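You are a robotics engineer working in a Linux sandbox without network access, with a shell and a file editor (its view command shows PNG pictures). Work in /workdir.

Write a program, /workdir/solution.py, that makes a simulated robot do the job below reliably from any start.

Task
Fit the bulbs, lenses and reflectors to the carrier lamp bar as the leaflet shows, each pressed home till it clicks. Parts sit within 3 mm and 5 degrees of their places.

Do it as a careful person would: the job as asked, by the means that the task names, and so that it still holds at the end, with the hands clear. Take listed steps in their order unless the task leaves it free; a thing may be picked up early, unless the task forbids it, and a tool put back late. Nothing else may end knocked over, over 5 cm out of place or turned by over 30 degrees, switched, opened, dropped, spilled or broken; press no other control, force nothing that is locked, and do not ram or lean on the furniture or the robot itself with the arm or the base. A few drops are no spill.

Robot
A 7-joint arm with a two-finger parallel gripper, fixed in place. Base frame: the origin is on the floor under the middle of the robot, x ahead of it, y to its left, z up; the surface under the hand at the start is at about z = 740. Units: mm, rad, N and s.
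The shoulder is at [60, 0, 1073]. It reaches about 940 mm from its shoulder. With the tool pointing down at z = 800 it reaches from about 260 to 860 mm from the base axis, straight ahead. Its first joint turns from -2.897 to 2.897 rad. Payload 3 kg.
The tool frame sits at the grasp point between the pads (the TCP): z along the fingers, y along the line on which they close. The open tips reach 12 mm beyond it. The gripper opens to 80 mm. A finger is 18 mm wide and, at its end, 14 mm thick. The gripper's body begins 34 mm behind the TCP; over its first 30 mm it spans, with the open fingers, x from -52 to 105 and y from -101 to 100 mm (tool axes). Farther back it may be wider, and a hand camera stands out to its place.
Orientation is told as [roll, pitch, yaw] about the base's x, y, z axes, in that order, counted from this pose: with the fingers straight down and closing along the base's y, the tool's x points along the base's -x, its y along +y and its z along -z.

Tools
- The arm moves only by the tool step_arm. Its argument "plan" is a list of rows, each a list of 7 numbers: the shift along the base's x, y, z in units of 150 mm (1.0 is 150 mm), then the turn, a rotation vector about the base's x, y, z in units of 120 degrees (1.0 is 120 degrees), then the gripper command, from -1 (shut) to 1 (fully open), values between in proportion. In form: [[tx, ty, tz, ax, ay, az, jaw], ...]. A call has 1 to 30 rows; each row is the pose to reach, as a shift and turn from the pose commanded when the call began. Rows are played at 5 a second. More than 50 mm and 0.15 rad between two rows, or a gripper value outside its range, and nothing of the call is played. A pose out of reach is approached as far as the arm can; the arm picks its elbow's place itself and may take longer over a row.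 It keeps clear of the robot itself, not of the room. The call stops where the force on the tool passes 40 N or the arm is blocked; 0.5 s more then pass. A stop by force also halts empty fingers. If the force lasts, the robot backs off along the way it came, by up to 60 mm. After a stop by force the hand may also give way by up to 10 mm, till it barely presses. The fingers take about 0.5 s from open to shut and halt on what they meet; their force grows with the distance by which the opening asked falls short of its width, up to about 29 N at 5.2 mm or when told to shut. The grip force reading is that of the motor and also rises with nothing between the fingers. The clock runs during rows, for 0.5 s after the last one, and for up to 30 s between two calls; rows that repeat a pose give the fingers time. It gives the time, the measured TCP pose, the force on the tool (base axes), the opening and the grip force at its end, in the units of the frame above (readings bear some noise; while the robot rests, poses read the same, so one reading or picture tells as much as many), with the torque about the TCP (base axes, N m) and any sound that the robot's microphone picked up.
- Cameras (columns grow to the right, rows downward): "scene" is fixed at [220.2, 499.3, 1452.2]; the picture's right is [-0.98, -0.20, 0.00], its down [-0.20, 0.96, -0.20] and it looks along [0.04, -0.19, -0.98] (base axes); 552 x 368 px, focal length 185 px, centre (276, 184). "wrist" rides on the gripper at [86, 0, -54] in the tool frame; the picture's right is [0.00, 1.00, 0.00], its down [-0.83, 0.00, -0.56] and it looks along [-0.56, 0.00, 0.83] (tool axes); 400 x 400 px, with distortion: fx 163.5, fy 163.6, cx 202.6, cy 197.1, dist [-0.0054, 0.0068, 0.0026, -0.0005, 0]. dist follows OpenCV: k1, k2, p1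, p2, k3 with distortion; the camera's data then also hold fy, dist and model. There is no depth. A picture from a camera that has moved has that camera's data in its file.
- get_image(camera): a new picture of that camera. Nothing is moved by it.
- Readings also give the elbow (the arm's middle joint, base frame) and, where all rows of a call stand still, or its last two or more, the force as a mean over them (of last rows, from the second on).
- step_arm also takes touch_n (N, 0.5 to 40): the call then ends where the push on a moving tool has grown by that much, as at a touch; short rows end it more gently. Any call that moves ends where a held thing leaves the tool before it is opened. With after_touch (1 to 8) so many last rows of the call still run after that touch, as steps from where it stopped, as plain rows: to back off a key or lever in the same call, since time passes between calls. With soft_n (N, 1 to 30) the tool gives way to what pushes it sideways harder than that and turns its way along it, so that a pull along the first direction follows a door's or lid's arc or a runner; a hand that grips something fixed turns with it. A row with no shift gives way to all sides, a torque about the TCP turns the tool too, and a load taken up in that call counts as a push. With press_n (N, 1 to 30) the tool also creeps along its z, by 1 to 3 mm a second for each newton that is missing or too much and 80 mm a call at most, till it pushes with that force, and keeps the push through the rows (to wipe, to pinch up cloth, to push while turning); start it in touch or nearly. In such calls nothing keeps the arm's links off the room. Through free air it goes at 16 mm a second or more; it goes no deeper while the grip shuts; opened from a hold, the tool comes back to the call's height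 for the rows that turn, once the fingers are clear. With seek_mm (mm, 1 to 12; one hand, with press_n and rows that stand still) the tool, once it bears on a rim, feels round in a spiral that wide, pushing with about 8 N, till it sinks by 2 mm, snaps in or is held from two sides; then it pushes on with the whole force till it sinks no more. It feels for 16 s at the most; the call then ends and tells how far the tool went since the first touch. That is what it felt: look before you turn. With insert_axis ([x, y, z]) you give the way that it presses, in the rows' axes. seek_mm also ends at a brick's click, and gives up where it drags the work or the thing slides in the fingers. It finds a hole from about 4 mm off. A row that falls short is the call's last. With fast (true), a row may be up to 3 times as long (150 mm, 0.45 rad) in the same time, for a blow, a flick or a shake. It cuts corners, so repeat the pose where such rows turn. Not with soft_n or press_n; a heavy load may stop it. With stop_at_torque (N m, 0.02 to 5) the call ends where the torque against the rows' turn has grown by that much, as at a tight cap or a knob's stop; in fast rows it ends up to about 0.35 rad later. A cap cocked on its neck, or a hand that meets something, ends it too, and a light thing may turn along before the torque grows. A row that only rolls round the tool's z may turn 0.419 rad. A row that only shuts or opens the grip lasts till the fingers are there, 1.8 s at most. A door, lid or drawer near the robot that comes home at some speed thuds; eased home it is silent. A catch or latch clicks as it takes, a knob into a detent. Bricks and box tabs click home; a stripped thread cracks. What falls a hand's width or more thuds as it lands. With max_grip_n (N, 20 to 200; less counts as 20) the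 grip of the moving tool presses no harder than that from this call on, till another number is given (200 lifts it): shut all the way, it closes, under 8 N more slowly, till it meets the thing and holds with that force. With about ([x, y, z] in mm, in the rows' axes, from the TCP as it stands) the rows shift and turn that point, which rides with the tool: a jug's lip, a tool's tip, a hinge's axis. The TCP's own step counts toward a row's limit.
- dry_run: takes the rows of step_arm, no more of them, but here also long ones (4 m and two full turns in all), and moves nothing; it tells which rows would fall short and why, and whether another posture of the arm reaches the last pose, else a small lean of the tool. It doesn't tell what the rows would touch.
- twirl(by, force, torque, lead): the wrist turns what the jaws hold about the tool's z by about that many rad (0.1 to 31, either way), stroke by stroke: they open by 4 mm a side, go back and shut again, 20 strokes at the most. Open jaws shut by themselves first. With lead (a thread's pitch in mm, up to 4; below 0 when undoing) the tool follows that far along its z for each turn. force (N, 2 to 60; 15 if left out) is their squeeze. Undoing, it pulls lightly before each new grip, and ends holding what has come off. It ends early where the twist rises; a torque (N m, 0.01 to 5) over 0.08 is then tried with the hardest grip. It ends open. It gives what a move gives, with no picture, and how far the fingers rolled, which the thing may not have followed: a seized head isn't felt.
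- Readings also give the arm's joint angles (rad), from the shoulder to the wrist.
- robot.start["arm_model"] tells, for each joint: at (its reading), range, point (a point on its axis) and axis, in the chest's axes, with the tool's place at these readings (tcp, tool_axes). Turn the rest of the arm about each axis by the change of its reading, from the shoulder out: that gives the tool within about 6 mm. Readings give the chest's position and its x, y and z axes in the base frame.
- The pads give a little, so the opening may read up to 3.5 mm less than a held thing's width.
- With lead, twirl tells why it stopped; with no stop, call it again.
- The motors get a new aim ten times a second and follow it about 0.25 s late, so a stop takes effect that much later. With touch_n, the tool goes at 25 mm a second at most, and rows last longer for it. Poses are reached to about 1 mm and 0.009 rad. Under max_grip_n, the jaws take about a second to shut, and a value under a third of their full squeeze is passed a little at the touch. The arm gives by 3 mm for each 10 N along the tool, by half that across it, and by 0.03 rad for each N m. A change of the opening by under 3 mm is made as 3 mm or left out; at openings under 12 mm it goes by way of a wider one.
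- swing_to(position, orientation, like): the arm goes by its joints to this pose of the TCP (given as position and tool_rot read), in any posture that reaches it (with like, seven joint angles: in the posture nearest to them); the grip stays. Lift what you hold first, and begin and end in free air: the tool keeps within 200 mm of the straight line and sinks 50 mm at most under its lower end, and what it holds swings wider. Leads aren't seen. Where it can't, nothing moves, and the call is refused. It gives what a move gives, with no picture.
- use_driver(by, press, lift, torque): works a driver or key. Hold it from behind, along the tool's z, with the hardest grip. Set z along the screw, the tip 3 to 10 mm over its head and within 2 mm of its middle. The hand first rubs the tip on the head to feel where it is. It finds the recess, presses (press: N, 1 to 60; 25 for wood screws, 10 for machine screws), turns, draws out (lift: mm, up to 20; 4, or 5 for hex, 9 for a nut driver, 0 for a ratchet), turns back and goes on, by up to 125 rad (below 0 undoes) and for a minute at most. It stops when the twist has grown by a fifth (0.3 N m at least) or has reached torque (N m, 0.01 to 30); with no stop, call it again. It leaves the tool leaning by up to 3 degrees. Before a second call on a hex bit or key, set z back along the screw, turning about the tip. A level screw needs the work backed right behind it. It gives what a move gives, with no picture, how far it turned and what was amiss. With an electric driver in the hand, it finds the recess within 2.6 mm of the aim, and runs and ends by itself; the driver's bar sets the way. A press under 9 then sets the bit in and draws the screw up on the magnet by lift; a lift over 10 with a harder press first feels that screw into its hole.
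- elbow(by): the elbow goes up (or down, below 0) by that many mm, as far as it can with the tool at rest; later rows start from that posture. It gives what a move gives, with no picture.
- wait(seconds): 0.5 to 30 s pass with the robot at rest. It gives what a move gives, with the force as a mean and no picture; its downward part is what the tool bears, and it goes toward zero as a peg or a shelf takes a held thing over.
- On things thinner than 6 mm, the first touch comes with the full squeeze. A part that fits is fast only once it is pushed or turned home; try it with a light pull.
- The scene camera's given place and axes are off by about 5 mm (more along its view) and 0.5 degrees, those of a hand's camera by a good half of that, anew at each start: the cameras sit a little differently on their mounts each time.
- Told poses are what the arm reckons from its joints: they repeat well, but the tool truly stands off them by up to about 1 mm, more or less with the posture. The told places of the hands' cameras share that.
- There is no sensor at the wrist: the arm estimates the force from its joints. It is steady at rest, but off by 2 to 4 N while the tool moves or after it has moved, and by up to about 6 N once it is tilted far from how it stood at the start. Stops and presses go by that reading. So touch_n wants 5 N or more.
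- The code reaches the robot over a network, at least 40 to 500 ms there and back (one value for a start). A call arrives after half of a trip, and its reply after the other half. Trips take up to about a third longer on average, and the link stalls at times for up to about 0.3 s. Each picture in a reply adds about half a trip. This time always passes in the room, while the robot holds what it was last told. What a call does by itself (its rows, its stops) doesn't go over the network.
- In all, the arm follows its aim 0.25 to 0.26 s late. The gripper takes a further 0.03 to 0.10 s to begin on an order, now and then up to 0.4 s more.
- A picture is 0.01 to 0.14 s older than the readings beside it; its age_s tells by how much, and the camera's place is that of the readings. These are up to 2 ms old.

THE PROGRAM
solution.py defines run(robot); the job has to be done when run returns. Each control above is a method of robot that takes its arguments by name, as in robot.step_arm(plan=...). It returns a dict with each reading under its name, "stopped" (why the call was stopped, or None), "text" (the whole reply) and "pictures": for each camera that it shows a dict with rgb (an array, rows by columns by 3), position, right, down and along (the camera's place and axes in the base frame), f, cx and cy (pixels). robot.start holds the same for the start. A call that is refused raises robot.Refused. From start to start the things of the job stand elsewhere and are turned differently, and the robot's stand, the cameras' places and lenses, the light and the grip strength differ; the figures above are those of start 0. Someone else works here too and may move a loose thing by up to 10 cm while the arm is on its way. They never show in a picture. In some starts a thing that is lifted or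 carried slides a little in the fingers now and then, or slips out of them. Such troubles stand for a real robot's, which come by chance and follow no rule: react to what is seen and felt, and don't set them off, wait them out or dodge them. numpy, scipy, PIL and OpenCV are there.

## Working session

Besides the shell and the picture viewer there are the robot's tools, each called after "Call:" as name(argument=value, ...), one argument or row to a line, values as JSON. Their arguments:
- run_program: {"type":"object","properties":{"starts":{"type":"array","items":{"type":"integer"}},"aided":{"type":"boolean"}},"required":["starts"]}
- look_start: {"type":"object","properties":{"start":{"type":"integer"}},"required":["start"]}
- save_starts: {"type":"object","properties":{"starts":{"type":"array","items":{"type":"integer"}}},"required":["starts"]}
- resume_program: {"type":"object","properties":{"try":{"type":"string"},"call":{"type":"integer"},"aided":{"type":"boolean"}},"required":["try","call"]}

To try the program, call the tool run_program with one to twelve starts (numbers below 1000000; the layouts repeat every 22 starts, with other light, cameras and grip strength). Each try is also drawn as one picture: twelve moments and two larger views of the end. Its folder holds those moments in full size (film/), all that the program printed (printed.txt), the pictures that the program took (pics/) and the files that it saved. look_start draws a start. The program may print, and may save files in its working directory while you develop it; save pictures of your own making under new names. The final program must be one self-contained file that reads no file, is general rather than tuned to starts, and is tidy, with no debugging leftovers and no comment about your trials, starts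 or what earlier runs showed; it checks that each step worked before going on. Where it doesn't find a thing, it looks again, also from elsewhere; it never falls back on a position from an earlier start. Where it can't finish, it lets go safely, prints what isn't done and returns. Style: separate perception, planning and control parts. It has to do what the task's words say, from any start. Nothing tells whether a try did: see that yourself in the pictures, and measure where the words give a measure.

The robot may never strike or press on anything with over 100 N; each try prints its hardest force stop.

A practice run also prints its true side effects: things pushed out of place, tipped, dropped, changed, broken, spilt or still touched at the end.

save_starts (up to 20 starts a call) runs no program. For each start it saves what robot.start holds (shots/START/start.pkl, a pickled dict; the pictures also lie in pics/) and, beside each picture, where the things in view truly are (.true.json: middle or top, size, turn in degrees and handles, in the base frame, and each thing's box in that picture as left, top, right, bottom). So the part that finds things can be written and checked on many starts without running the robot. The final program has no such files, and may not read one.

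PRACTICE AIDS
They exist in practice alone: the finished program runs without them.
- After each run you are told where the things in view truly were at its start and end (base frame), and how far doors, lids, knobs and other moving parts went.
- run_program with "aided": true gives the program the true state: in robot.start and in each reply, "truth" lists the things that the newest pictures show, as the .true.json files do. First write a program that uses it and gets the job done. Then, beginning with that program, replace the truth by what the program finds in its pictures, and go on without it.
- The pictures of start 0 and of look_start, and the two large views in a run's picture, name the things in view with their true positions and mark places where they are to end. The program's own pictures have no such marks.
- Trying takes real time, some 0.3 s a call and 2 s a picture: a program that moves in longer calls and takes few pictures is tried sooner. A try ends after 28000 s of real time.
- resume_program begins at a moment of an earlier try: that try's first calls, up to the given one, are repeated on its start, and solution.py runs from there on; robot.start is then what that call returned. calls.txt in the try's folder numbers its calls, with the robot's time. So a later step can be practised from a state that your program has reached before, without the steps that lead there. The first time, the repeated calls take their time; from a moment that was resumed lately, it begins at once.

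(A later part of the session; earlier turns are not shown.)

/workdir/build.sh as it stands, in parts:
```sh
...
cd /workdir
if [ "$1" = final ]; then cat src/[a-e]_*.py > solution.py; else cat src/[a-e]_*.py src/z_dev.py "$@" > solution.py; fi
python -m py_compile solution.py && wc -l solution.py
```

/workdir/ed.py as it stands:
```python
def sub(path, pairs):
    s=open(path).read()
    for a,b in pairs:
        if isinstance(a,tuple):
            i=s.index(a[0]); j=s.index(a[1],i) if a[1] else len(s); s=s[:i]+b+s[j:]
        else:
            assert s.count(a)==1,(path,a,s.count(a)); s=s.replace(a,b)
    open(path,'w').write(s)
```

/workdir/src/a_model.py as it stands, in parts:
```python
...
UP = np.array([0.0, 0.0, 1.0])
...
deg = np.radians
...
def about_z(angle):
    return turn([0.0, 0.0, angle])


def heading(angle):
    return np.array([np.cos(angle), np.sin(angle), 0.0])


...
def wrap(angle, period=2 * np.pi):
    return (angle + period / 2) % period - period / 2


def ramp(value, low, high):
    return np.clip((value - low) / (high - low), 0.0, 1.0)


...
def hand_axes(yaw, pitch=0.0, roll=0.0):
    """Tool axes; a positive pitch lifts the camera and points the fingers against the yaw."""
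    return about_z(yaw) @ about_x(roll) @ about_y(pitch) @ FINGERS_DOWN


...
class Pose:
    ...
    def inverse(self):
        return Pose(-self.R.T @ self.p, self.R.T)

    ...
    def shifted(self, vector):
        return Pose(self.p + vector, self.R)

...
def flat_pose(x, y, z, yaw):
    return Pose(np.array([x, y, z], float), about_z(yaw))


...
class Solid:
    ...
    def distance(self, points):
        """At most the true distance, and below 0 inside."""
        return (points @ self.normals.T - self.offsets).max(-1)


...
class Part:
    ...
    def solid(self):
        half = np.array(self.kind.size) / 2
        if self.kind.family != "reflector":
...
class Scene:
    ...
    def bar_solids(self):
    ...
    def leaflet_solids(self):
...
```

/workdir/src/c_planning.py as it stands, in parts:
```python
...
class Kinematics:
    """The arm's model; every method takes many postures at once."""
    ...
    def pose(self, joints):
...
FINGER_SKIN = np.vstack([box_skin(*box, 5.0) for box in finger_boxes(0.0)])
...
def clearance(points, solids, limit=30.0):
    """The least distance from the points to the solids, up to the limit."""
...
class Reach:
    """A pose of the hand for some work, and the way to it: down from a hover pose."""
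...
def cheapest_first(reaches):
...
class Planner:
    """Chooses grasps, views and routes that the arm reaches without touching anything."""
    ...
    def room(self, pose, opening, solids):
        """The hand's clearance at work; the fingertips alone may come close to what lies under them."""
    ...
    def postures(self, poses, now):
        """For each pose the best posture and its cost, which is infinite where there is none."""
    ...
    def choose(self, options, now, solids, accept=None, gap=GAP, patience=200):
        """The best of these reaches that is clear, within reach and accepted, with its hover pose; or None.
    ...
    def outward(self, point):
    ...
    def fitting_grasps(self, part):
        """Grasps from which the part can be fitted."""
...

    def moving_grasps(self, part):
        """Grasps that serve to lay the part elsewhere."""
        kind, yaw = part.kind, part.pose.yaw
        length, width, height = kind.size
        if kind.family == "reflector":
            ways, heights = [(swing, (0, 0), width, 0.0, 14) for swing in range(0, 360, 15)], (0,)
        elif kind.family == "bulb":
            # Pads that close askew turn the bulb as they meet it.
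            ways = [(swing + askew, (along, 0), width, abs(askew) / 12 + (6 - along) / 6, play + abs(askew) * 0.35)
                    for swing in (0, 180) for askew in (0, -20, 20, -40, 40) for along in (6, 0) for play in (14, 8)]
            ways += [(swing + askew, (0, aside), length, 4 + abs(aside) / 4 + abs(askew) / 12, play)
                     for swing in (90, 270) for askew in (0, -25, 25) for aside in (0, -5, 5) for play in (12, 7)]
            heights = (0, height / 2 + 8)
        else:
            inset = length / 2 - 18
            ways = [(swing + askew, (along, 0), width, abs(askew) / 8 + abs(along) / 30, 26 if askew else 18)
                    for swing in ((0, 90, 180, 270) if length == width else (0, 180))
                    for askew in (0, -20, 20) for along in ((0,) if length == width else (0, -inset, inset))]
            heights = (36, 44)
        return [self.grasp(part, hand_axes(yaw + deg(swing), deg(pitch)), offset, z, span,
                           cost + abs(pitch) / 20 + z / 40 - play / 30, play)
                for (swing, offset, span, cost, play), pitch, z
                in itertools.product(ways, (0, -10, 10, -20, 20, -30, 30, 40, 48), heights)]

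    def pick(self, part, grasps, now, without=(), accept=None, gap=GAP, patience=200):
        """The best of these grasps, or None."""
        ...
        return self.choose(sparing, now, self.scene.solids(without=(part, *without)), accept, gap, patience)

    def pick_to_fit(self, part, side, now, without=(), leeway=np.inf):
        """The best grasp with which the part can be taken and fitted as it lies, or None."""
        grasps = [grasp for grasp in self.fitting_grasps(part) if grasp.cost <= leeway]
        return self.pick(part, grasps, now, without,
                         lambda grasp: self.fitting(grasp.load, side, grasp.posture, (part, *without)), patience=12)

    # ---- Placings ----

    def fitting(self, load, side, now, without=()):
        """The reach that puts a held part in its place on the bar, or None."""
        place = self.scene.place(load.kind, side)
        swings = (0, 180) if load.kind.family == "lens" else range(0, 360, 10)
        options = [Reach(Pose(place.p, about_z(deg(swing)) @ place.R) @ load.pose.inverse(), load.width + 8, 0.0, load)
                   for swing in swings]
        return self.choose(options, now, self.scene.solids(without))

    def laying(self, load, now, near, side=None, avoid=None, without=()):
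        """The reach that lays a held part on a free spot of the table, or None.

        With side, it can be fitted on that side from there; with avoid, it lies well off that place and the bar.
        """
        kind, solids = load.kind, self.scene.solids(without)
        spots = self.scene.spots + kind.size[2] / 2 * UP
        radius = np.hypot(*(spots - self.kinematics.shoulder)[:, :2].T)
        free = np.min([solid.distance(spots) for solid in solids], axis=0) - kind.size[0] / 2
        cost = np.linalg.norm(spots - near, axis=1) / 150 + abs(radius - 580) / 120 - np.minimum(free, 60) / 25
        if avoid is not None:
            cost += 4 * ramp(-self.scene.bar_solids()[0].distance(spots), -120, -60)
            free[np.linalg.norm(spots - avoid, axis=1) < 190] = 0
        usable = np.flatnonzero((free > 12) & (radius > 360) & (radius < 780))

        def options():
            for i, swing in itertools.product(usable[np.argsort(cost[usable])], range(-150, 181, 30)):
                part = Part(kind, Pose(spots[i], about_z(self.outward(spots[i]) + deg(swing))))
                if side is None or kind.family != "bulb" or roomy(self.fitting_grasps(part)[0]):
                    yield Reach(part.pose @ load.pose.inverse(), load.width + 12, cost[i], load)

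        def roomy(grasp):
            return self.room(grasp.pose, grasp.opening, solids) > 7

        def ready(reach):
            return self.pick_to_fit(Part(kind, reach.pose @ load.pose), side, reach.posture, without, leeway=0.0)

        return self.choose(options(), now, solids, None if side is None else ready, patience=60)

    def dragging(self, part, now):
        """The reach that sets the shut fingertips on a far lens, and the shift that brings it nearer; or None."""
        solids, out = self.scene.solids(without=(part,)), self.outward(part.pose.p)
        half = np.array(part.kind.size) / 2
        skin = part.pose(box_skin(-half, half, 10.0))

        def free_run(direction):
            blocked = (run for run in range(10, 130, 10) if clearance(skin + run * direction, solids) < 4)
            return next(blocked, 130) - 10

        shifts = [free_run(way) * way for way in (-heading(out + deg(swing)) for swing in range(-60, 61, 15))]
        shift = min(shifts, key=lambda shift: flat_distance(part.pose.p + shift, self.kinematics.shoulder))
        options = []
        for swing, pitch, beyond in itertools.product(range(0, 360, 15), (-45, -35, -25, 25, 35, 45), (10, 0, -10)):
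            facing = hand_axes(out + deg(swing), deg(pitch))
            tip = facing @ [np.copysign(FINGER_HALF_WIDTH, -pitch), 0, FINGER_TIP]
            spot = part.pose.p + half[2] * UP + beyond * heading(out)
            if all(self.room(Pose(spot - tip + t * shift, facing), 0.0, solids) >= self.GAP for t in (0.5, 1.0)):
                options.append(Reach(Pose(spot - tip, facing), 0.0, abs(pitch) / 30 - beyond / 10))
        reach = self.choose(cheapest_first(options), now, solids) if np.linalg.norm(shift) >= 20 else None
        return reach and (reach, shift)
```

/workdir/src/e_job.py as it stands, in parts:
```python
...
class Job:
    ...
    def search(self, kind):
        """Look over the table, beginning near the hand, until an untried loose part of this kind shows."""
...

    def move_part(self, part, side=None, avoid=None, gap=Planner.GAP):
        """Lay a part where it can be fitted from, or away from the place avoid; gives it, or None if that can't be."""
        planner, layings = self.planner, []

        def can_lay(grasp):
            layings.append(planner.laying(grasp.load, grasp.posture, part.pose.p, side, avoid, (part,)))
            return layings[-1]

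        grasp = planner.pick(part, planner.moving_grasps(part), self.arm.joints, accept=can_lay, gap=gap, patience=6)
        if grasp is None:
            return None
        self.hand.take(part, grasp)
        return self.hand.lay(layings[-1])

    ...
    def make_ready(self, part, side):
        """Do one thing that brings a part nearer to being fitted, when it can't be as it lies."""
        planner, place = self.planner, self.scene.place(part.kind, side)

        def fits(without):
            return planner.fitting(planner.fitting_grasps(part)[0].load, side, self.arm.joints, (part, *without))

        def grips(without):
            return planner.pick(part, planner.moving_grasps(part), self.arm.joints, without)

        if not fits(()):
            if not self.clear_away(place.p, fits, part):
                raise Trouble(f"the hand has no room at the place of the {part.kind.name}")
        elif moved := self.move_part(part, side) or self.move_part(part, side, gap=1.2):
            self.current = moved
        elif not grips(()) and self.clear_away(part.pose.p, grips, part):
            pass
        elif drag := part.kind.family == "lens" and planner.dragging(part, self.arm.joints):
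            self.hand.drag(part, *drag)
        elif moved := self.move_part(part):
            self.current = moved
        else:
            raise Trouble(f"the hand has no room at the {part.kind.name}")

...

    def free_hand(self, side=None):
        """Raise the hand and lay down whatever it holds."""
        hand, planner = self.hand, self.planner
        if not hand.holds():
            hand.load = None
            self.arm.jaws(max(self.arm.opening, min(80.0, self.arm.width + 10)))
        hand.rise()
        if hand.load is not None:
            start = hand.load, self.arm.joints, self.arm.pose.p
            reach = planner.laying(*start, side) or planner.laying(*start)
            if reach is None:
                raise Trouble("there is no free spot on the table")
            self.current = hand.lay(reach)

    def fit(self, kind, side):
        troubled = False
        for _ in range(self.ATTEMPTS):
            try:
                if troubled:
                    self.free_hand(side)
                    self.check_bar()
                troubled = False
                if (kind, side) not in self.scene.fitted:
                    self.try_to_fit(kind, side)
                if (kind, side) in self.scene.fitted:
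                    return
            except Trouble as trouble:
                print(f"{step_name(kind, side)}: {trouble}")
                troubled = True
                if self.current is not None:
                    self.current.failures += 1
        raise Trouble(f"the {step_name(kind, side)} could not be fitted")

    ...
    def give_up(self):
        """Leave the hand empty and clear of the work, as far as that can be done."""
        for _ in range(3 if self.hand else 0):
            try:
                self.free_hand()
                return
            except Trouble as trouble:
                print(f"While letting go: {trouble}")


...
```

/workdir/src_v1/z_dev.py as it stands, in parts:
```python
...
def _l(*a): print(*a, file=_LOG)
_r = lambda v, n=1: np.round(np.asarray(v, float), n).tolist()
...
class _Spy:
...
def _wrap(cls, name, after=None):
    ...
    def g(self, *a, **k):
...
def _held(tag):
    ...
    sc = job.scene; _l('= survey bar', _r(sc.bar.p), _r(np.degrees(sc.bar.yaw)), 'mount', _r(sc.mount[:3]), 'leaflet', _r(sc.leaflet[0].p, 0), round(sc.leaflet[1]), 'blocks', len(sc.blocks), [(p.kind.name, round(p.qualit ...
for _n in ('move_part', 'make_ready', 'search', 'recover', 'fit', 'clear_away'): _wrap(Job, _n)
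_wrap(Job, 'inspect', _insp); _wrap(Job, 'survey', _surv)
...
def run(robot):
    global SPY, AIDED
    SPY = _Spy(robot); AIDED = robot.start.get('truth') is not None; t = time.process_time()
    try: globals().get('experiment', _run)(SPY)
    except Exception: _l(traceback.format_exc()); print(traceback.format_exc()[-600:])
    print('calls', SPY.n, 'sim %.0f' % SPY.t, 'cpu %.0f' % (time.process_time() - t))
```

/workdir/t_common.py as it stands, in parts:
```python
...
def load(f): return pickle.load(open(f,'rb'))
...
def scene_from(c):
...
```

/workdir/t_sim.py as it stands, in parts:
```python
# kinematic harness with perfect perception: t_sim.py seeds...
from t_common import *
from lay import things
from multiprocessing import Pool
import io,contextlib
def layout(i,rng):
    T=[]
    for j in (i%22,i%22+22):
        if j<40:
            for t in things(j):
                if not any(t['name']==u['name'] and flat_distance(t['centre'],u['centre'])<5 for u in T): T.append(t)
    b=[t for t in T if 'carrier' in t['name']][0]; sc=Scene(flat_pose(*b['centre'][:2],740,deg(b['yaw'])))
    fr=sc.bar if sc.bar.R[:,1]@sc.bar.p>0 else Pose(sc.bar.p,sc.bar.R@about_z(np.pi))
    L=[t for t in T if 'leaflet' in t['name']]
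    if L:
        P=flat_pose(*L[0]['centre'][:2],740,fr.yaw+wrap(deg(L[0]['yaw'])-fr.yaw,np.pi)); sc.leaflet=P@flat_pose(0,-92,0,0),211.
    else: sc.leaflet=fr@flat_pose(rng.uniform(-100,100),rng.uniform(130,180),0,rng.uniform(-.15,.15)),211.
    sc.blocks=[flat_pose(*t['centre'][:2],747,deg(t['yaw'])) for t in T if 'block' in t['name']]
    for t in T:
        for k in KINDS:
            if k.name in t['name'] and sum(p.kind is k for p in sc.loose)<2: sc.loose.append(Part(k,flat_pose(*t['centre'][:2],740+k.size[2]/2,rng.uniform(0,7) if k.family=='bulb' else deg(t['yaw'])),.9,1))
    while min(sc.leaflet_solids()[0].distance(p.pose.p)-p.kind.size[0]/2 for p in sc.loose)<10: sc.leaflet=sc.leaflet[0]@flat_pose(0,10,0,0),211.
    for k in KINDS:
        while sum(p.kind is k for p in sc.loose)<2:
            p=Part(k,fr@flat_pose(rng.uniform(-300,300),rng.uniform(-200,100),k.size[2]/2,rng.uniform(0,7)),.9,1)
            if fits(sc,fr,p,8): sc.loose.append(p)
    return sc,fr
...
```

View /workdir/v/a.png

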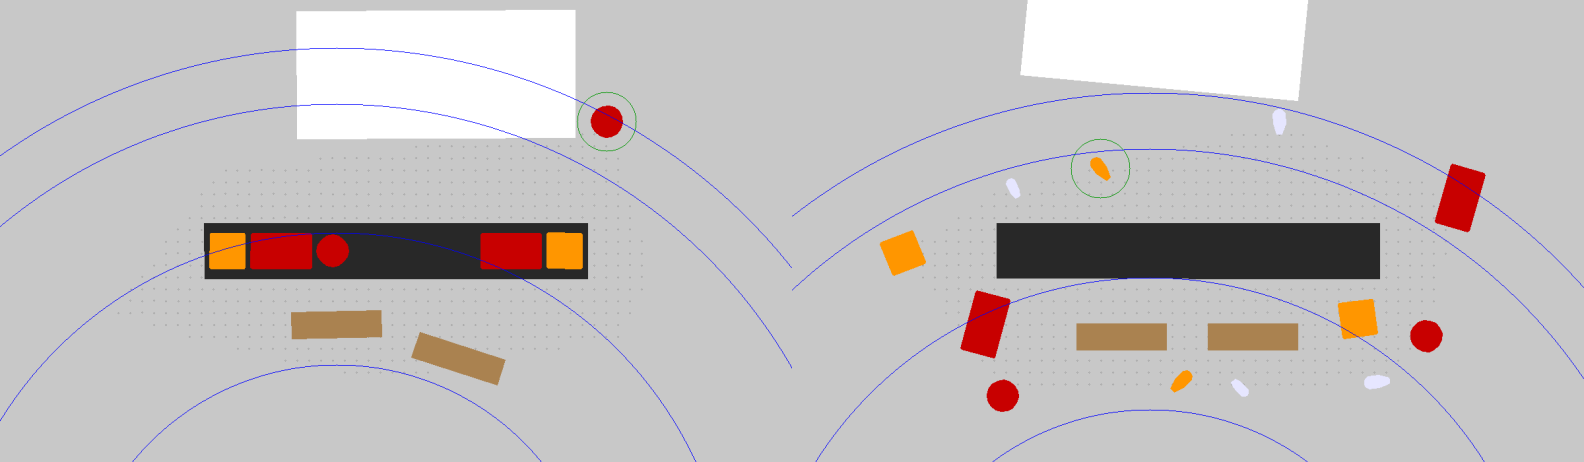

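```bash
cd /workdir; export OMP_NUM_THREADS=1 OPENBLAS_NUM_THREADS=1; python - <<'E'
from ed import sub
sub('src/c_planning.py',[
(('''    def pick_to_fit(''','''    # ---- Placings'''),'''    def pick_to_fit(self, part, side, now):
        """The best grasp with which the part can be taken and fitted as it lies, or None."""
        return self.pick(part, self.fitting_grasps(part), now, patience=12,
                         accept=lambda grasp: self.fitting(grasp.load, side, grasp.posture, (part,)))

'''),
(('''    def laying(''','''    def dragging('''),'''    def free_poses(self, kind, near, avoid, solids):
        """Poses in which a part may lie on the table, with their costs, cheapest first."""
        spots = self.scene.spots + kind.size[2] / 2 * UP
        radius = np.hypot(*(spots - self.kinematics.shoulder)[:, :2].T)
        free = np.min([solid.distance(spots) for solid in solids], axis=0) - kind.size[0] / 2
        cost = np.linalg.norm(spots - near, axis=1) / 200 + abs(radius - 560) / 80 - np.minimum(free, 60) / 25
        if avoid is not None:
            cost += 4 * ramp(-self.scene.bar_solids()[0].distance(spots), -120, -60)
            free[np.linalg.norm(spots - avoid, axis=1) < 190] = 0
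        usable = np.flatnonzero((free > 12) & (radius > 340) & (radius < 780))
        for i, swing in itertools.product(usable[np.argsort(cost[usable])], range(-150, 181, 30)):
            yield Pose(spots[i], about_z(self.outward(spots[i]) + deg(swing))), cost[i]

    def laying(self, load, now, near, side=None, avoid=None, without=()):
        """The reach that lays a held part on a free spot of the table, or None.

        With side, it can be fitted on that side from there; with avoid, it lies well off that place and the bar.
        """
        solids = self.scene.solids(without)

        def holding(load, opening, poses):
            return (Reach(pose @ load.pose.inverse(), opening, cost, load) for pose, cost in poses)

        def lay_at(poses):
            return self.choose(holding(load, load.width + 12, poses), now, solids)

        def lay_for(grasp):
            return lay_at([(grasp.pose @ grasp.load.pose, 0.0)])

        poses = self.free_poses(load.kind, near, avoid, solids)
        if side is None:
            return lay_at(poses)
        usual = self.usual_grasp(load.kind)
        grasp = self.choose(holding(usual.load, usual.opening, poses), now, solids, lay_for, gap=6.5, patience=60)
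        return grasp and lay_for(grasp)

'''),
('''    def moving_grasps(self, part):''','''    def usual_grasp(self, kind):
        """The best of the fitting grasps, for a part with room all round."""
        return cheapest_first(self.fitting_grasps(Part(kind, self.scene.bar.shifted(kind.size[2] / 2 * UP))))[0]

    def moving_grasps(self, part):'''),
])
sub('src/c_planning.py',[
('def laying(self, load, now, near, side=None, avoid=None, without=()):','def laying(self, load, now, near, ready=False, avoid=None, without=()):'),
('With side, it can be fitted on that side from there;','With ready, the usual grasp can take it from there;'),
('        if side is None:\n            return lay_at','        if not ready:\n            return lay_at'),
])
sub('src/e_job.py',[
('elif drag := part.kind.family == "lens" and planner','elif drag := part.kind.family != "bulb" and planner'),
('def move_part(self, part, side=None, avoid=None','def move_part(self, part, ready=False, avoid=None'),
('part.pose.p, side, avoid, (part,))','part.pose.p, ready, avoid, (part,))'),
('planner.fitting(planner.fitting_grasps(part)[0].load, side','planner.fitting(planner.usual_grasp(part.kind).load, side'),
('self.move_part(part, side) or self.move_part(part, side, gap=1.2)','self.move_part(part, ready=True) or self.move_part(part, ready=True, gap=1.2)'),
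('def free_hand(self, side=None):','def free_hand(self):'),('planner.laying(*start, side) or','planner.laying(*start, ready=True) or'),('self.free_hand(side)','self.free_hand()'),
])
sub('t_sim.py',[
("    while min(sc.leaflet_solids()","    if i%22 in LEAF: sc.leaflet=flat_pose(*LEAF[i%22][:2],740,deg(LEAF[i%22][2])),213.\n    while min(sc.leaflet_solids()"),
("def layout(i,rng):","LEAF=load('/workdir/leaf.pkl')\ndef layout(i,rng):"),
])
open('t_leaf.py','w').write('''from t_common import *
import re
L={}
for d in sorted(glob.glob('runs/0[1-9]*_start*')):
    f=sorted(glob.glob(d+'/p_[0-9][0-9][0-9][0-9].pkl'))
    if len(f)>14 and 'scene' in (c:=load(f[14])):
        P,h=scene_from(c).leaflet
        if h<240: L[int(re.search(r'start(\\d+)',d).group(1))%22]=(*P.p[:2],np.degrees(P.yaw))
pickle.dump(L,open('leaf.pkl','wb')); print({k:np.round(v).tolist() for k,v in sorted(L.items())})
''')
E
python t_leaf.py; (timeout 3000 python t_sim.py 'range(88)' > /tmp/sim.txt 2>&1 &) ; cat sl.sh cl.sh; sleep 200; cat /tmp/sim.txt
```

```text
{0: [383.0, 642.0, -48.0], 1: [501.0, 591.0, -58.0], 2: [517.0, 571.0, -52.0], 3: [651.0, 642.0, -48.0], 4: [696.0, 400.0, -40.0], 5: [674.0, 475.0, -49.0], 6: [683.0, 588.0, -47.0], 7: [539.0, 525.0, -37.0], 8: [548.0, 509.0, -50.0], 9: [563.0, 559.0, -45.0], 10: [812.0, -6.0, -90.0], 13: [578.0, 573.0, -55.0]}
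#!/bin/bash
# sl.sh run [from to] : compact step log
grep -nE '^(=|!|> (fit|make_ready|search|recover|clear_away|drag|lay)|Trace)' runs/$1/log.txt | sed -E "s/'(err|world|tilt|z)', //g; s/[()',]//g; s/([0-9]\.[0-9]{2})[0-9]+/\1/g; s/held /h /; s/inspect/insp/; s/ bulb/B/; s/TROUBLE in//" | cut -c1-140 | sed -n "${2:-1},${3:-400}p"
#!/bin/bash
# cl.sh run from to : compact call log by line numbers
sed -n "$2,$3p" runs/$1/log.txt | sed -E "s/ q \[[^]]*\]//; s/stopped in row ([0-9]+): (.{28}).*('heard': '[a-z]*').*/STOP\1 \2 \3/; s/stopped in row ([0-9]+): (.{28}).*/STOP\1 \2/; s/[(){}',]//g; s/step_ by//; s/insert_axis.*1.0\] p/p/" | cut -c1-170
0 v-202 st0.0  mab|| msb| mab| mlb| msb| mal||||||  9s
1 v-266 st0.0 | mlb| msb| mab|| msb|||||| mrr|  8s
2 v-292 st0.0  mab| mlb| msb| mab|| msb|||||||  7s
3 v-184 st2.0  mab| mlb| msb|| mlb| msb||| mrr|| drag||  12s
4 v-202 st0.0  mab| mlb|| mab|| msb|||||||  7s
5 v-184 st0.0  mab| mlb|| mab| mlb| msb|||||| mrr|  10s
6 v-184 st0.0  mab| mlb| msb|| mlb|||| mrr||| mrr|  7s
7 v-184 st0.0  mab| mlb| msb| mab| mlb| msb|||||||  11s
8 v-184 st0.0  mab| mlb| msb| mab| mlb||||||||  8s
9 v-184 st0.0  mab| mlb| msb| mab| mlb| msb|||||||  10s
10 v-202 st0.0  mab| mlb| msb| mab| mlb| msb|||| FAIL the right amber lens could not be fitted at [207. 205.  25.] r940 ['right amber lens: the hand has no room at the amber lens'] 39s
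11 v-184 st0.0  mab| mlb| msb| mab|| msb|||| mal|| mrr|  8s
12 v-202 st0.0  mab| mlb| msb| mab| mlb|||||| mrl||  7s
13 v-202 st0.0  mab| mlb| msb| mab| mlb|||||| drag| mrr|  10s
14 v-202 st0.0 | mlb| msb|| mlb|||| mrr| mal|||  7s
15 v-202 st0.0  mab|| msb| mab|||||||||  6s
16 v-202 st0.0  mab| mlb| msb| mab| mlb|||| mrr||||  7s
17 v-194 st0.0  mab| mlb|| mab| mlb| msb|||||| mrr|  9s
18 v-212 st0.0 | mlb| msb|| mlb| msb|| mrl|||||  8s
19 v-184 st0.0  mab| mlb| msb|| mlb|||| mrr||| mrr|  9s
20 v-202 st0.0  mab| mlb| msb| mab| mlb| msb|||||||  9s
21 v-202 st0.0  mab| mlb| msb| mab| mlb| msb|||||||  10s
22 v-202 st0.0  mab| mlb| msb| mab| mlb| msb~| mal||||||  8s
23 v-266 st0.0 | mlb| msb| mab|| msb||||~|~|~~|  9s
24 v-292 st0.0  mab|||~||||~~|||||  6s
25 v-184 st2.0  mab|~~ mlb~~| msb| mab| mlb|~ msb|||~ mrr|| drag||  18s
26 v-202 st0.0  mab| mlb| msb| mab|| msb||~|||||  9s
27 v-184 st0.0  mab| mlb|| mab| mlb~~~ mlb~~~~ mlb| msb||||~~|| mrr|  18s
28 v-184 st0.0 | mlb| msb~ msb|| mlb|~||~~| mrr~||| mrr~~|  10s
29 v-184 st0.0  mab| mlb~ mlb| msb| mab| mlb| msb||~|||||  14s
30 v-184 st0.0  mab| mlb| msb~|~ mab~| mlb~ mlb||||||||  12s
31 v-184 st0.0  mab| mlb~| msb| mab| mlb| msb~~|||||||  11s
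```

```bash
cd /workdir; export OMP_NUM_THREADS=1 OPENBLAS_NUM_THREADS=1; cat > t_dbg.py <<'E'
from t_sim import *
sc,p,q=load('/tmp/fail%s.pkl'%sys.argv[1]); st=load('shots/0/start.pkl'); K=Kinematics(st); pl=Planner(K,sc); fr=sc.bar
G=pl.moving_grasps(p); S=sc.solids((p,))
rooms=np.array([pl.room(g.pose,g.opening,S) for g in G]); J,c=pl.postures([g.pose for g in G],q)
print(len(G),(rooms>3).sum(),np.isfinite(c).sum(),((rooms>1.2)&np.isfinite(c)).sum(), rooms[np.isfinite(c)].round(1))
f=pl.choose
def spy(options,now,solids,*a,**k):
    O=list(options); print(len(O))
    if O:
        r=np.array([pl.room(g.pose,g.opening,solids) for g in O]); c=pl.postures([g.pose for g in O],q)[1]; print((r>3).sum(),np.isfinite(c).sum(),r[np.isfinite(c)].round())
    return f(O,now,solids,*a,**k)
pl.choose=spy
d=pl.dragging(p,q); print(d and d[1])
print(np.degrees(wrap(p.pose.yaw-pl.outward(p.pose.p),np.pi/2)))
E
python t_dbg.py 10;  python t_fail.py 10
```

```text
216 65 5 0 [-25.  -37.2 -14.6 -14.5 -14.5]
110
90 7 [-15.  -6. -16. -25.   1. -24. -18.]
None
1.3456735485618316
```

View /workdir/v/a.png

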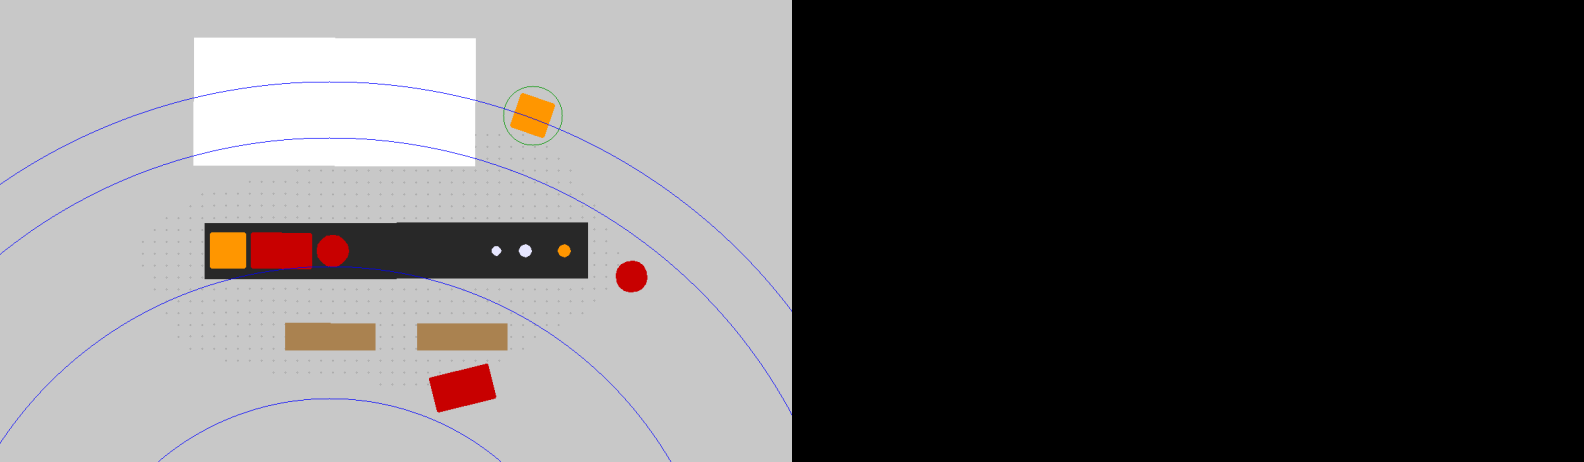

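```bash
cd /workdir; export OMP_NUM_THREADS=1 OPENBLAS_NUM_THREADS=1; grep -n -A14 "> drag" runs/01[34]*/log.txt | cut -c1-220 | head -24; python - <<'E'
from ed import sub
sub('src/c_planning.py',[
('''        """The reach that sets the shut fingertips on a far lens,''','''        """The reach that sets the shut fingertips on a far part,'''),
(('''        for swing, pitch, beyond in itertools.product(range(0, 360, 15), (-45''','''        reach = self.choose(cheapest_first(options), now, solids) if'''),'''        for swing, lean, spin, beyond in itertools.product((0, -20, 20), (25, 35, 45, 55), range(0, 360, 30), (10, 0, -10)):
            facing = hand_axes(out + deg(swing), -deg(lean)) @ about_z(deg(spin))
            tip = min(FINGER_SKIN @ facing.T, key=lambda point: point[2])
            pose = Pose(part.pose.p + half[2] * UP + beyond * heading(out) - tip, facing)
            if all(self.room(pose.shifted(t * shift), 0.0, solids) >= self.GAP for t in (0.5, 1.0)):
                options.append(Reach(pose, 0.0, lean / 30 + abs(np.sin(deg(spin))) - beyond / 10))
'''),
])
E
python t_dbg.py 10; cat /tmp/sim.txt | tail -n +33
```

```text
runs/013_start13/log.txt:517:> drag ('red lens', [903.4, 308.5, 765.0], 101, 'q0.83') ('cost 1.5', [901.7, 307.9, 804.5], 'z', [0.66, 0.24, -0.71], 0.0) 
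runs/013_start13/log.txt-518-> travel ('cost 1.5', [901.7, 307.9, 804.5], 'z', [0.66, 0.24, -0.71], 0.0)
runs/013_start13/log.txt-519-  #415 589s swing dq 0.01  p [864.8, 306.6, 857.1] F [-2.0, 0.8, 0.9] w 80.0 q [0.4, 1.1, 0.0, 1.1, -0.1, 0.5, -1.2]  
runs/013_start13/log.txt-520-  #416 592s swing dq 0.03  p [901.4, 307.5, 842.1] F [-1.1, 1.6, -0.1] w 80.0 q [0.4, 1.3, -0.0, 0.9, 0.0, 0.2, -0.0]  
runs/013_start13/log.txt-521-  #417 593s step_ by [0.0, 0.0, 0.0]  p [901.3, 307.5, 842.1] F [-1.2, 1.7, -0.1] w 0.0 q [0.4, 1.3, -0.0, 0.9, 0.0, 0.2, -0.0]  
runs/013_start13/log.txt-522-  #418 595s step_ by [0.4, 0.4, -27.6] {'touch_n': 7.0} p [902.5, 308.9, 814.6] F [-2.1, 2.3, 0.2] w 0.0 q [0.4, 1.4, -0.0, 0.8, 0.0, 0.2, -0.0]  
runs/013_start13/log.txt-523-  #419 599s step_ by [-0.8, -1.0, -18.1] {'touch_n': 5.0} p [902.0, 307.7, 804.1] F [-1.6, 2.4, 1.3] w 0.0 q [0.4, 1.4, -0.0, 0.7, 0.0, 0.2, -0.0] stopped in row 16: the force on the tool cha
runs/013_start13/log.txt-524-  #420 600s step_ by [-0.3, 0.2, -7.6] {'touch_n': 5.0} p [901.6, 307.7, 804.0] F [-2.1, 2.3, 1.3] w 0.0 q [0.4, 1.4, -0.0, 0.8, 0.0, 0.2, -0.0] stopped in row 6: the force on the tool change
runs/013_start13/log.txt-525-  #421 602s step_ by [0.1, 0.2, -7.5] {'touch_n': 5.0} p [901.5, 307.7, 804.1] F [-1.9, 1.8, 0.7] w 0.0 q [0.4, 1.4, -0.0, 0.8, 0.0, 0.2, -0.0] stopped in row 5: the force on the tool changed
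runs/013_start13/log.txt-526-  #422 603s step_ by [-0.0, -0.0, -1.6]  p [902.0, 307.5, 804.1] F [-1.6, 1.3, 2.8] w 0.0 q [0.4, 1.4, -0.0, 0.7, 0.0, 0.2, -0.0]  
runs/013_start13/log.txt-527-  #423 608s step_ by [-112.7, -41.2, -0.0] {'touch_n': 20.0} p [788.2, 266.4, 804.0] F [0.0, 2.1, 5.3] w 0.0 q [0.4, 1.0, -0.0, 1.7, 0.0, -0.3, -0.0]  
runs/013_start13/log.txt-528-  #424 610s step_ by [0.0, 0.0, 64.2]  p [788.2, 266.0, 866.2] F [-0.8, 1.3, 0.1] w 0.0 q [0.4, 0.8, -0.0, 1.7, 0.0, -0.2, -0.0]  
runs/013_start13/log.txt-529-> inspect ('red lens', [790.7, 267.3, 765.0], 101, 'q0.00')
runs/013_start13/log.txt-530-> travel ('cost 0.2', [814.0, 203.6, 829.4], 'z', [-0.09, 0.26, -0.96], 80.0)
runs/013_start13/log.txt-531-  #425 612s swing dq 0.01  p [814.1, 204.0, 829.0] F [-1.4, 1.4, 0.7] w 0.0 q [0.2, 1.1, -0.1, 0.9, 0.4, 1.2, 1.3]  
216 65 5 0 [-25.  -37.2 -14.6 -14.5 -14.5]
57
16 22 [-16.  -2. -18. -13. -15. -23. -17.   1. -18. -21. -13.   9.  -4. -16.
 -21.   6. -21. -18. -17.   1. -22.  10.]
[-112.51344907   41.72198196   -0.        ]
1.3456735485618316
32 v-202 st0.0  mab| mlb~~~ mlb| msb| mab| mlb| msb|||| FAIL the right amber lens could not be fitted at [207. 205.  25.] r940 ['right amber lens: the hand has no room at the amber lens'] 46s
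33 v-184 st0.0  mab|~ mlb||~ mab|| msb|||| mal|| mrr~|  9s
34 v-202 st0.0  mab~~| mlb~ mlb~ mlb| msb||~|~ msb|||~|| mrl||  13s
35 v-202 st0.0  mab|~ mlb| msb||~~ mlb||~~|~||~| drag| mrr|  13s
36 v-202 st0.0 ~~| mlb| msb~~ msb|| mlb||||~| mal|||  11s
37 v-202 st0.0 ~~ mab| mlb|~ msb~ msb|~ mab|| msb|~ mal||||~|~|  16s
38 v-202 st0.0  mab| mlb| msb~| mab|~|~~|~||~~||| mrr~|  10s
39 v-194 st0.0 ~ mab| mlb~ mlb|~~| mab| mlb||||~|~|~| mrr~|  14s
40 v-212 st0.0  mab|| msb| mab| mlb| msb|| mrl~~|||||  12s
41 v-184 st0.0  mab| mlb|~~|~ mab| mlb~ mlb|~ msb~||| mrr|||~|  14s
42 v-202 st0.0  mab| mlb| msb~ msb| mab| mlb| msb~ msb~ msb||~||~|||  13s
```

```bash
cd /workdir; export OMP_NUM_THREADS=1 OPENBLAS_NUM_THREADS=1; python - <<'E'
from ed import sub
sub('src/c_planning.py',[
(('''        def free_run(direction):''',None),'''        def free_run(way):
            need = min(10.0, clearance(skin, solids) - 1)
            blocked = (run for run in range(10, 110, 10) if clearance(skin + run * way, solids) < need)
            return next(blocked, 110) - 10

        def gain(shift):
            return -shift @ heading(out)

        def best_shift(reach):
            return next((shift for shift in shifts if gain(shift) > 15 and all(
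                self.room(reach.pose.shifted(t * shift), 0.0, solids) >= self.GAP for t in (0.25, 0.5, 0.75, 1.0))), None)

        ways = [-heading(out + deg(swing)) for swing in range(-60, 61, 15)]
        shifts, options = sorted((free_run(way) * way for way in ways), key=gain, reverse=True), []
        for swing, lean, spin, beyond in itertools.product((0, -20, 20), (25, 35, 45, 55), range(0, 360, 30), (8, 0, -10)):
            facing = hand_axes(out + deg(swing), -deg(lean)) @ about_z(deg(spin))
            corners = FINGER_SKIN @ facing.T
            tip = corners[corners[:, 2] < corners[:, 2].min() + 1].mean(0)
            pose = Pose(part.pose.p + half[2] * UP + beyond * heading(out) - tip, facing)
            options.append(Reach(pose, 0.0, lean / 30 + abs(np.sin(deg(spin))) - beyond / 10))
        reach = self.choose(cheapest_first(options), now, solids, lambda reach: best_shift(reach) is not None)
        return reach and (reach, best_shift(reach))
'''),
])
sub('src/z_dev.py',[
(("for _n in ('move_part'","_init = "),'''def _bar(job, r):
    T = [t for t in SPY.truth or [] if 'carrier' in t['name']]; b = job.scene.bar
    _l('= bar', _r(b.p[:2]), _r(np.degrees(b.yaw), 2), T and ('err', _r((b.p - T[0]['centre']) @ b.R)[:2], _r(np.degrees(wrap(b.yaw - deg(T[0]['yaw']))), 2)), len(job.scene.loose))
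for _n in ('move_part', 'make_ready', 'search', 'free_hand', 'fit', 'clear_away', 'confirm'): _wrap(Job, _n)
_wrap(Job, 'inspect', _insp); _wrap(Job, 'survey', _surv); _wrap(Job, 'check_bar', _bar)
_wrap(Hand, 'take', _held('lifted')); _wrap(Hand, 'travel', _held('moved')); _wrap(Hand, 'lay'); _wrap(Hand, 'drag'); _wrap(Hand, 'seek'); _wrap(Hand, 'push')
_wrap(Hand, 'feel_down', lambda h, r, *a: _l('= felt %.1f' % r))
_wrap(Hand, 'insert', lambda h, r, *a: _l('= insert', h.load and h.load.kind.name, 'off', _r(h.arm.pose.p - a[0].p)))
_print = print
def print(*a): _l('* ', *a)
'''),
("_l(traceback.format_exc()); print(traceback.format_exc()[-600:])","_l(traceback.format_exc()); _print(traceback.format_exc()[-400:])"),
("    print('calls', SPY.n,","    _print(len(SPY.job.scene.fitted), 'fitted; calls', SPY.n,"),
])
E
python t_dbg.py 10; cat /tmp/sim.txt | tail -n +44; ./build.sh; sed -i 's/recover|/free_hand|seek|push|/; s/\^(=|!|/^(=|!|\\*|/' sl.sh
```

```text
216 65 5 0 [-25.  -37.2 -14.6 -14.5 -14.5]
432
100 257 [-22. -22. -24. -36. -12. -24. -36. -12. -38. -12. -38. -12. -23. -31.
 -15. -23. -31. -15. -21. -16. -21. -29. -18.  -2. -18. -16. -29.  -2.
 -25. -34. -13. -25. -34. -13. -18. -31. -15.  -2. -30. -31.  -2. -17.
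  14.  -5. -37.   6. -25.   6.  14.  14. -16. -25.  -6. -20. -15. -25.
 -21. -20. -21. -15. -25. -24.  14. -36.  -1.  -6.  14. -26. -38.  -6.
 -38.  -6.  -3. -29. -29.   7.  -0.  14. -21. -17. -21. -27. -29. -26.
 -18.   1. -18. -17. -29.   1. -16. -16.  14.  -4. -33.  11. -21.   8.
 -11.  14.  14. -40.  -5.   1.  14. -24. -23. -24.  14. -31. -32. -31.
   4. -14.  -9. -14.  14. -17. -30. -10.   1. -29. -17. -30.   1. -17.
  14.  -6. -36.   3. -25.  11.  14.  14. -17. -25.  -5. -25. -22. -25.
  14. -34. -36. -34.  -0.  -5.  -1.  -5.  14. -21. -16. -21. -16. -19.
 -24. -16. -24. -21.   6. -21.   6.  -2. -17. -18.  -7. -28. -28.  13.
   5.  14. -25. -19.  13. -37. -39.  -4.   2.   8.  14. -25. -37.   2.
 -23. -18. -23. -24. -27. -24. -14.   8. -14. -18. -27.   8. -11. -17.
  14.   1. -31. -22.   9. -22.  13.  -8.  13.  14. -22.  14. -33.   3.
  -3.  14. -24. -19. -30.  -4.   8. -24. -27.  -4. -19. -30.   8.  -9.
  12.  -3. -34.   3. -23.  13.  13.  14. -19. -23.   0. -18.  14. -36.
   0.   7.  14.  10.  -1.  -9. -14.  -9. -25. -25.  13.  11.  14. -14.
  13. -37.  -4.  14.  14.]
[-57.09736826  40.49556195  -0.        ]
1.3456735485618316
43 v-202 st0.0  mab| mlb| msb| mab~~| mlb|~~~ mal msb|||||~||  43s
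44 v-202 st0.0  mab| mlb|~ msb| mab| mlb| msb| mal||~ mrr|||~|  11s
45 v-266 st0.0 | mlb| msb~~ msb|~ mab|||||||| mrr|  10s
46 v-292 st0.0  mab||~~ msb| mab~ mab| mlb| msb|||||~||  10s
1807 solution.py
```

```bash
cd /workdir; export OMP_NUM_THREADS=1 OPENBLAS_NUM_THREADS=1; cat t_det.py; sleep 240; cat /tmp/sim.txt | tail -n +48
```

```text
# false finds and misses
from t_crop import *
from multiprocessing import Pool
def one(f):
    c=load(f)
    if 'scene' not in c or c['scene']['load'] or not c['truth']: return [],[],0
    v,sc=vs(f)
    if not sc.blocks:   # survey picture: use the finished survey
        later=[g for g in pics(f.split('/')[-2]) if g>f and load(g)['scene']['blocks']]
        if not later: return [],[],0
        sc=scene_from(load(later[0])); v.mount(sc.mount)
    P=spot_parts(v,sc); fp=[]; ms=[]; n=0
    for p in P:
        t=true_of(v,p)
        if p.quality>SURE and (t is None or flat_distance(t['centre'],p.pose.p)>25):
            im=crop(v,p,90,False); cv2.putText(im,'%s %.2f'%(p.kind.name[:7],p.quality),(1,10),0,.36,(255,255,0)); cv2.putText(im,'%.2f '%p.detail+f.split('start')[1][:-4].replace('/p_0',':'),(1,86),0,.33,(255,255,0)); fp.append((p.quality,im))
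    for t in c['truth']:
        k=[k for k in KINDS if k.name in t['name']]; at=np.array(t['centre'],float)
        if not k or not 742<at[2]<767 or v.detail(at)<.45 or (v.camera.p-at)[2]<.7*np.linalg.norm(v.camera.p-at): continue
        if not v.sample(v.grey,at+np.c_[ring(k[0].size[0]*.7),np.zeros(16)])[1].all(): continue
        n+=1; m=[p for p in P if p.kind is k[0] and flat_distance(p.pose.p,at)<15]
        if not m or m[0].quality<SURE:
            im=crop(v,m[0] if m else Part(k[0],Pose(at,np.eye(3))),90,False); cv2.putText(im,'%s %.2f'%(k[0].name[:7],m[0].quality if m else 0),(1,10),0,.36,(0,255,255)); cv2.putText(im,'%.2f '%v.detail(at)+f.split('start')[1][:-4].replace('/p_0',':'),(1,86),0,.33,(0,255,255)); ms.append(im)
    return fp,ms,n
if __name__=='__main__':
    F=[f for d in sys.argv[2:] for f in (lambda L:L[:9]+L[9:80:int(sys.argv[1])])(pics(d.split('/')[-1]))]
    R=Pool(2).map(one,F); fp=[x[1] for x in sorted([x for r in R for x in r[0]],key=lambda x:-x[0])]; ms=[x for r in R for x in r[1]]
    print(len(F),'pictures; false',len(fp),'missed',len(ms),'of',sum(r[2] for r in R))
    z=(fp+ms)[0]*0; mont((fp[:39]+[z]*13)[:(min(len(fp),39)+12)//13*13]+ms[::max(1,(len(ms)+51)//52)],'v/a.png',13)
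47 v-184 st2.0 ~ mab| mlb|~ msb|| mlb| msb~~||| mrr|| drag||  16s
48 v-202 st0.0  mab|~ mlb| msb| mab|| msb|||||~~||  10s
49 v-184 st0.0 ~~ mab|||~~ mab| mlb|~~ msb||~|||| mrr|  18s
50 v-184 st0.0 | mlb~ mlb| msb|~| mlb| msb|||~ mrr|||~ mrr|  11s
51 v-184 st0.0  mab| mlb| msb~~ msb|| mlb~~ mlb| msb|||||||  16s
52 v-184 st0.0  mab| mlb~~ mlb| msb| mab~|| msb|||||~~~~||  12s
53 v-184 st0.0  mab|~~| msb~|~ mab| mlb~|~ msb||~|~||||  15s
54 v-202 st0.0 | mlb| msb| mab| mlb~~ mlb| msb~ msb~~|||| FAIL the right amber lens could not be fitted at [207. 205.  25.] r940 ['right amber lens: the hand has no room at the amber lens'] 43s
55 v-184 st0.0  mab| mlb| msb||~ mlb| msb||||~~|| mrr~|  8s
56 v-202 st0.0  mab~| mlb| msb|~|||||~|~~|~ mrl~||  9s
57 v-202 st0.0  mab|| msb|||||||| drag| mrr|  9s
58 v-202 st0.0  mab| mlb| msb~|~| mlb~|||| mrr| drag|~||  12s
59 v-202 st0.0  mab| mlb| msb| mab|| msb|~|~|||||  9s
60 v-202 st0.0  mab| mlb|~ msb|~ mab|~ mlb|||| mrr|~~|||  9s
61 v-194 st0.0 | mlb|| mab|~ mlb| msb||~~|||~| mrr|  10s
62 v-212 st0.0  mab||~ msb| mab| mlb~| msb|| mrl|||||  9s
63 v-184 st0.0  mab| mlb||| mlb~ mlb|||~| mrr|~~|~| mrr|  8s
64 v-202 st0.0  mab|~ mlb| msb|| mlb| msb|||||||  10s
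65 v-202 st0.0 ~ mab| mlb~~ mlb| msb| mab| mlb| msb|||||||  14s
66 v-202 st0.0  mab| mlb| msb~ msb| mab| mlb~~~~~ mlb| msb| mal||||||  15s
67 v-266 st0.0 | mlb| msb| mab~~~| mlb| msb~~||||||~~ mrr~|  11s
68 v-292 st0.0 ~~ mab| mlb| msb~| mab| mlb|||~|||||  9s
69 v-184 st2.0  mab|~ mlb| msb| mab| mlb| msb||| mrr|| drag||  12s
70 v-202 st0.0 ~ mab~| mlb~ mlb|| mab| mlb~~ mlb| msb~|~||||||  11s
71 v-184 st0.0 ~ mab~ mab||| mab| mlb~~ mlb| msb||~|~|~|| mrr|  13s
72 v-184 st0.0  mab| mlb|~~ msb|| mlb~ mlb~| msb|||~||~| mrr|  11s
73 v-184 st0.0  mab|~ mlb|~ msb| mab| mlb| msb||||~||~|  16s
74 v-184 st0.0 ~ mab|~ mlb| msb||~||||||||  9s
75 v-184 st0.0 ~~ mab|~~ mlb| msb| mab| mlb| msb||~|||||  15s
76 v-202 st0.0  mab| mlb| msb| mab| mlb| msb|~||| FAIL the right amber lens could not be fitted at [207. 205.  25.] r940 ['right amber lens: the hand has no room at the amber lens'] 42s
77 v-184 st0.0  mab||~ msb|||~ msb~ msb|||~~ mrr|~ mal|||  10s
78 v-202 st0.0  mab| mlb| msb|| mlb|||||| mrl||  8s
79 v-202 st0.0  mab~ mab~| mlb| msb| mab| mlb||~||~~|| drag~|~~|  12s
80 v-202 st0.0 ~ mab| mlb| msb|| mlb|||~| mrr| mal~~~~|||  10s
81 v-202 st0.0 ~|| msb~|~~ mab~|~ mlb~~~| msb~ msb|||~||||  14s
82 v-202 st0.0 ~~~ mab|~~ mlb| msb| mab| mlb|||~| mrr||||  10s
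83 v-194 st0.0 | mlb|| mab| mlb|~ msb||~|~||| mrr~|  10s
84 v-212 st0.0  mab| mlb| msb|| mlb| msb|| mrl||||~|  10s
85 v-184 st0.0 |~ mlb|| mab| mlb| msb||| mrr|~|| mrr|  8s
```

```bash
cd /workdir; export OMP_NUM_THREADS=1 OPENBLAS_NUM_THREADS=1; timeout 100 python t_sim.py '[10,32]'; timeout 450 python t_det.py 9 runs/014_start* runs/013_start*
```

```text
10 v-202 st0.0  mab| mlb| msb| mab| mlb| msb|||| drag mal|||  16s
32 v-202 st0.0  mab| mlb~~~ mlb| msb| mab| mlb| msb|||| drag mal|~||  19s
192 pictures; false 0 missed 5 of 227
```

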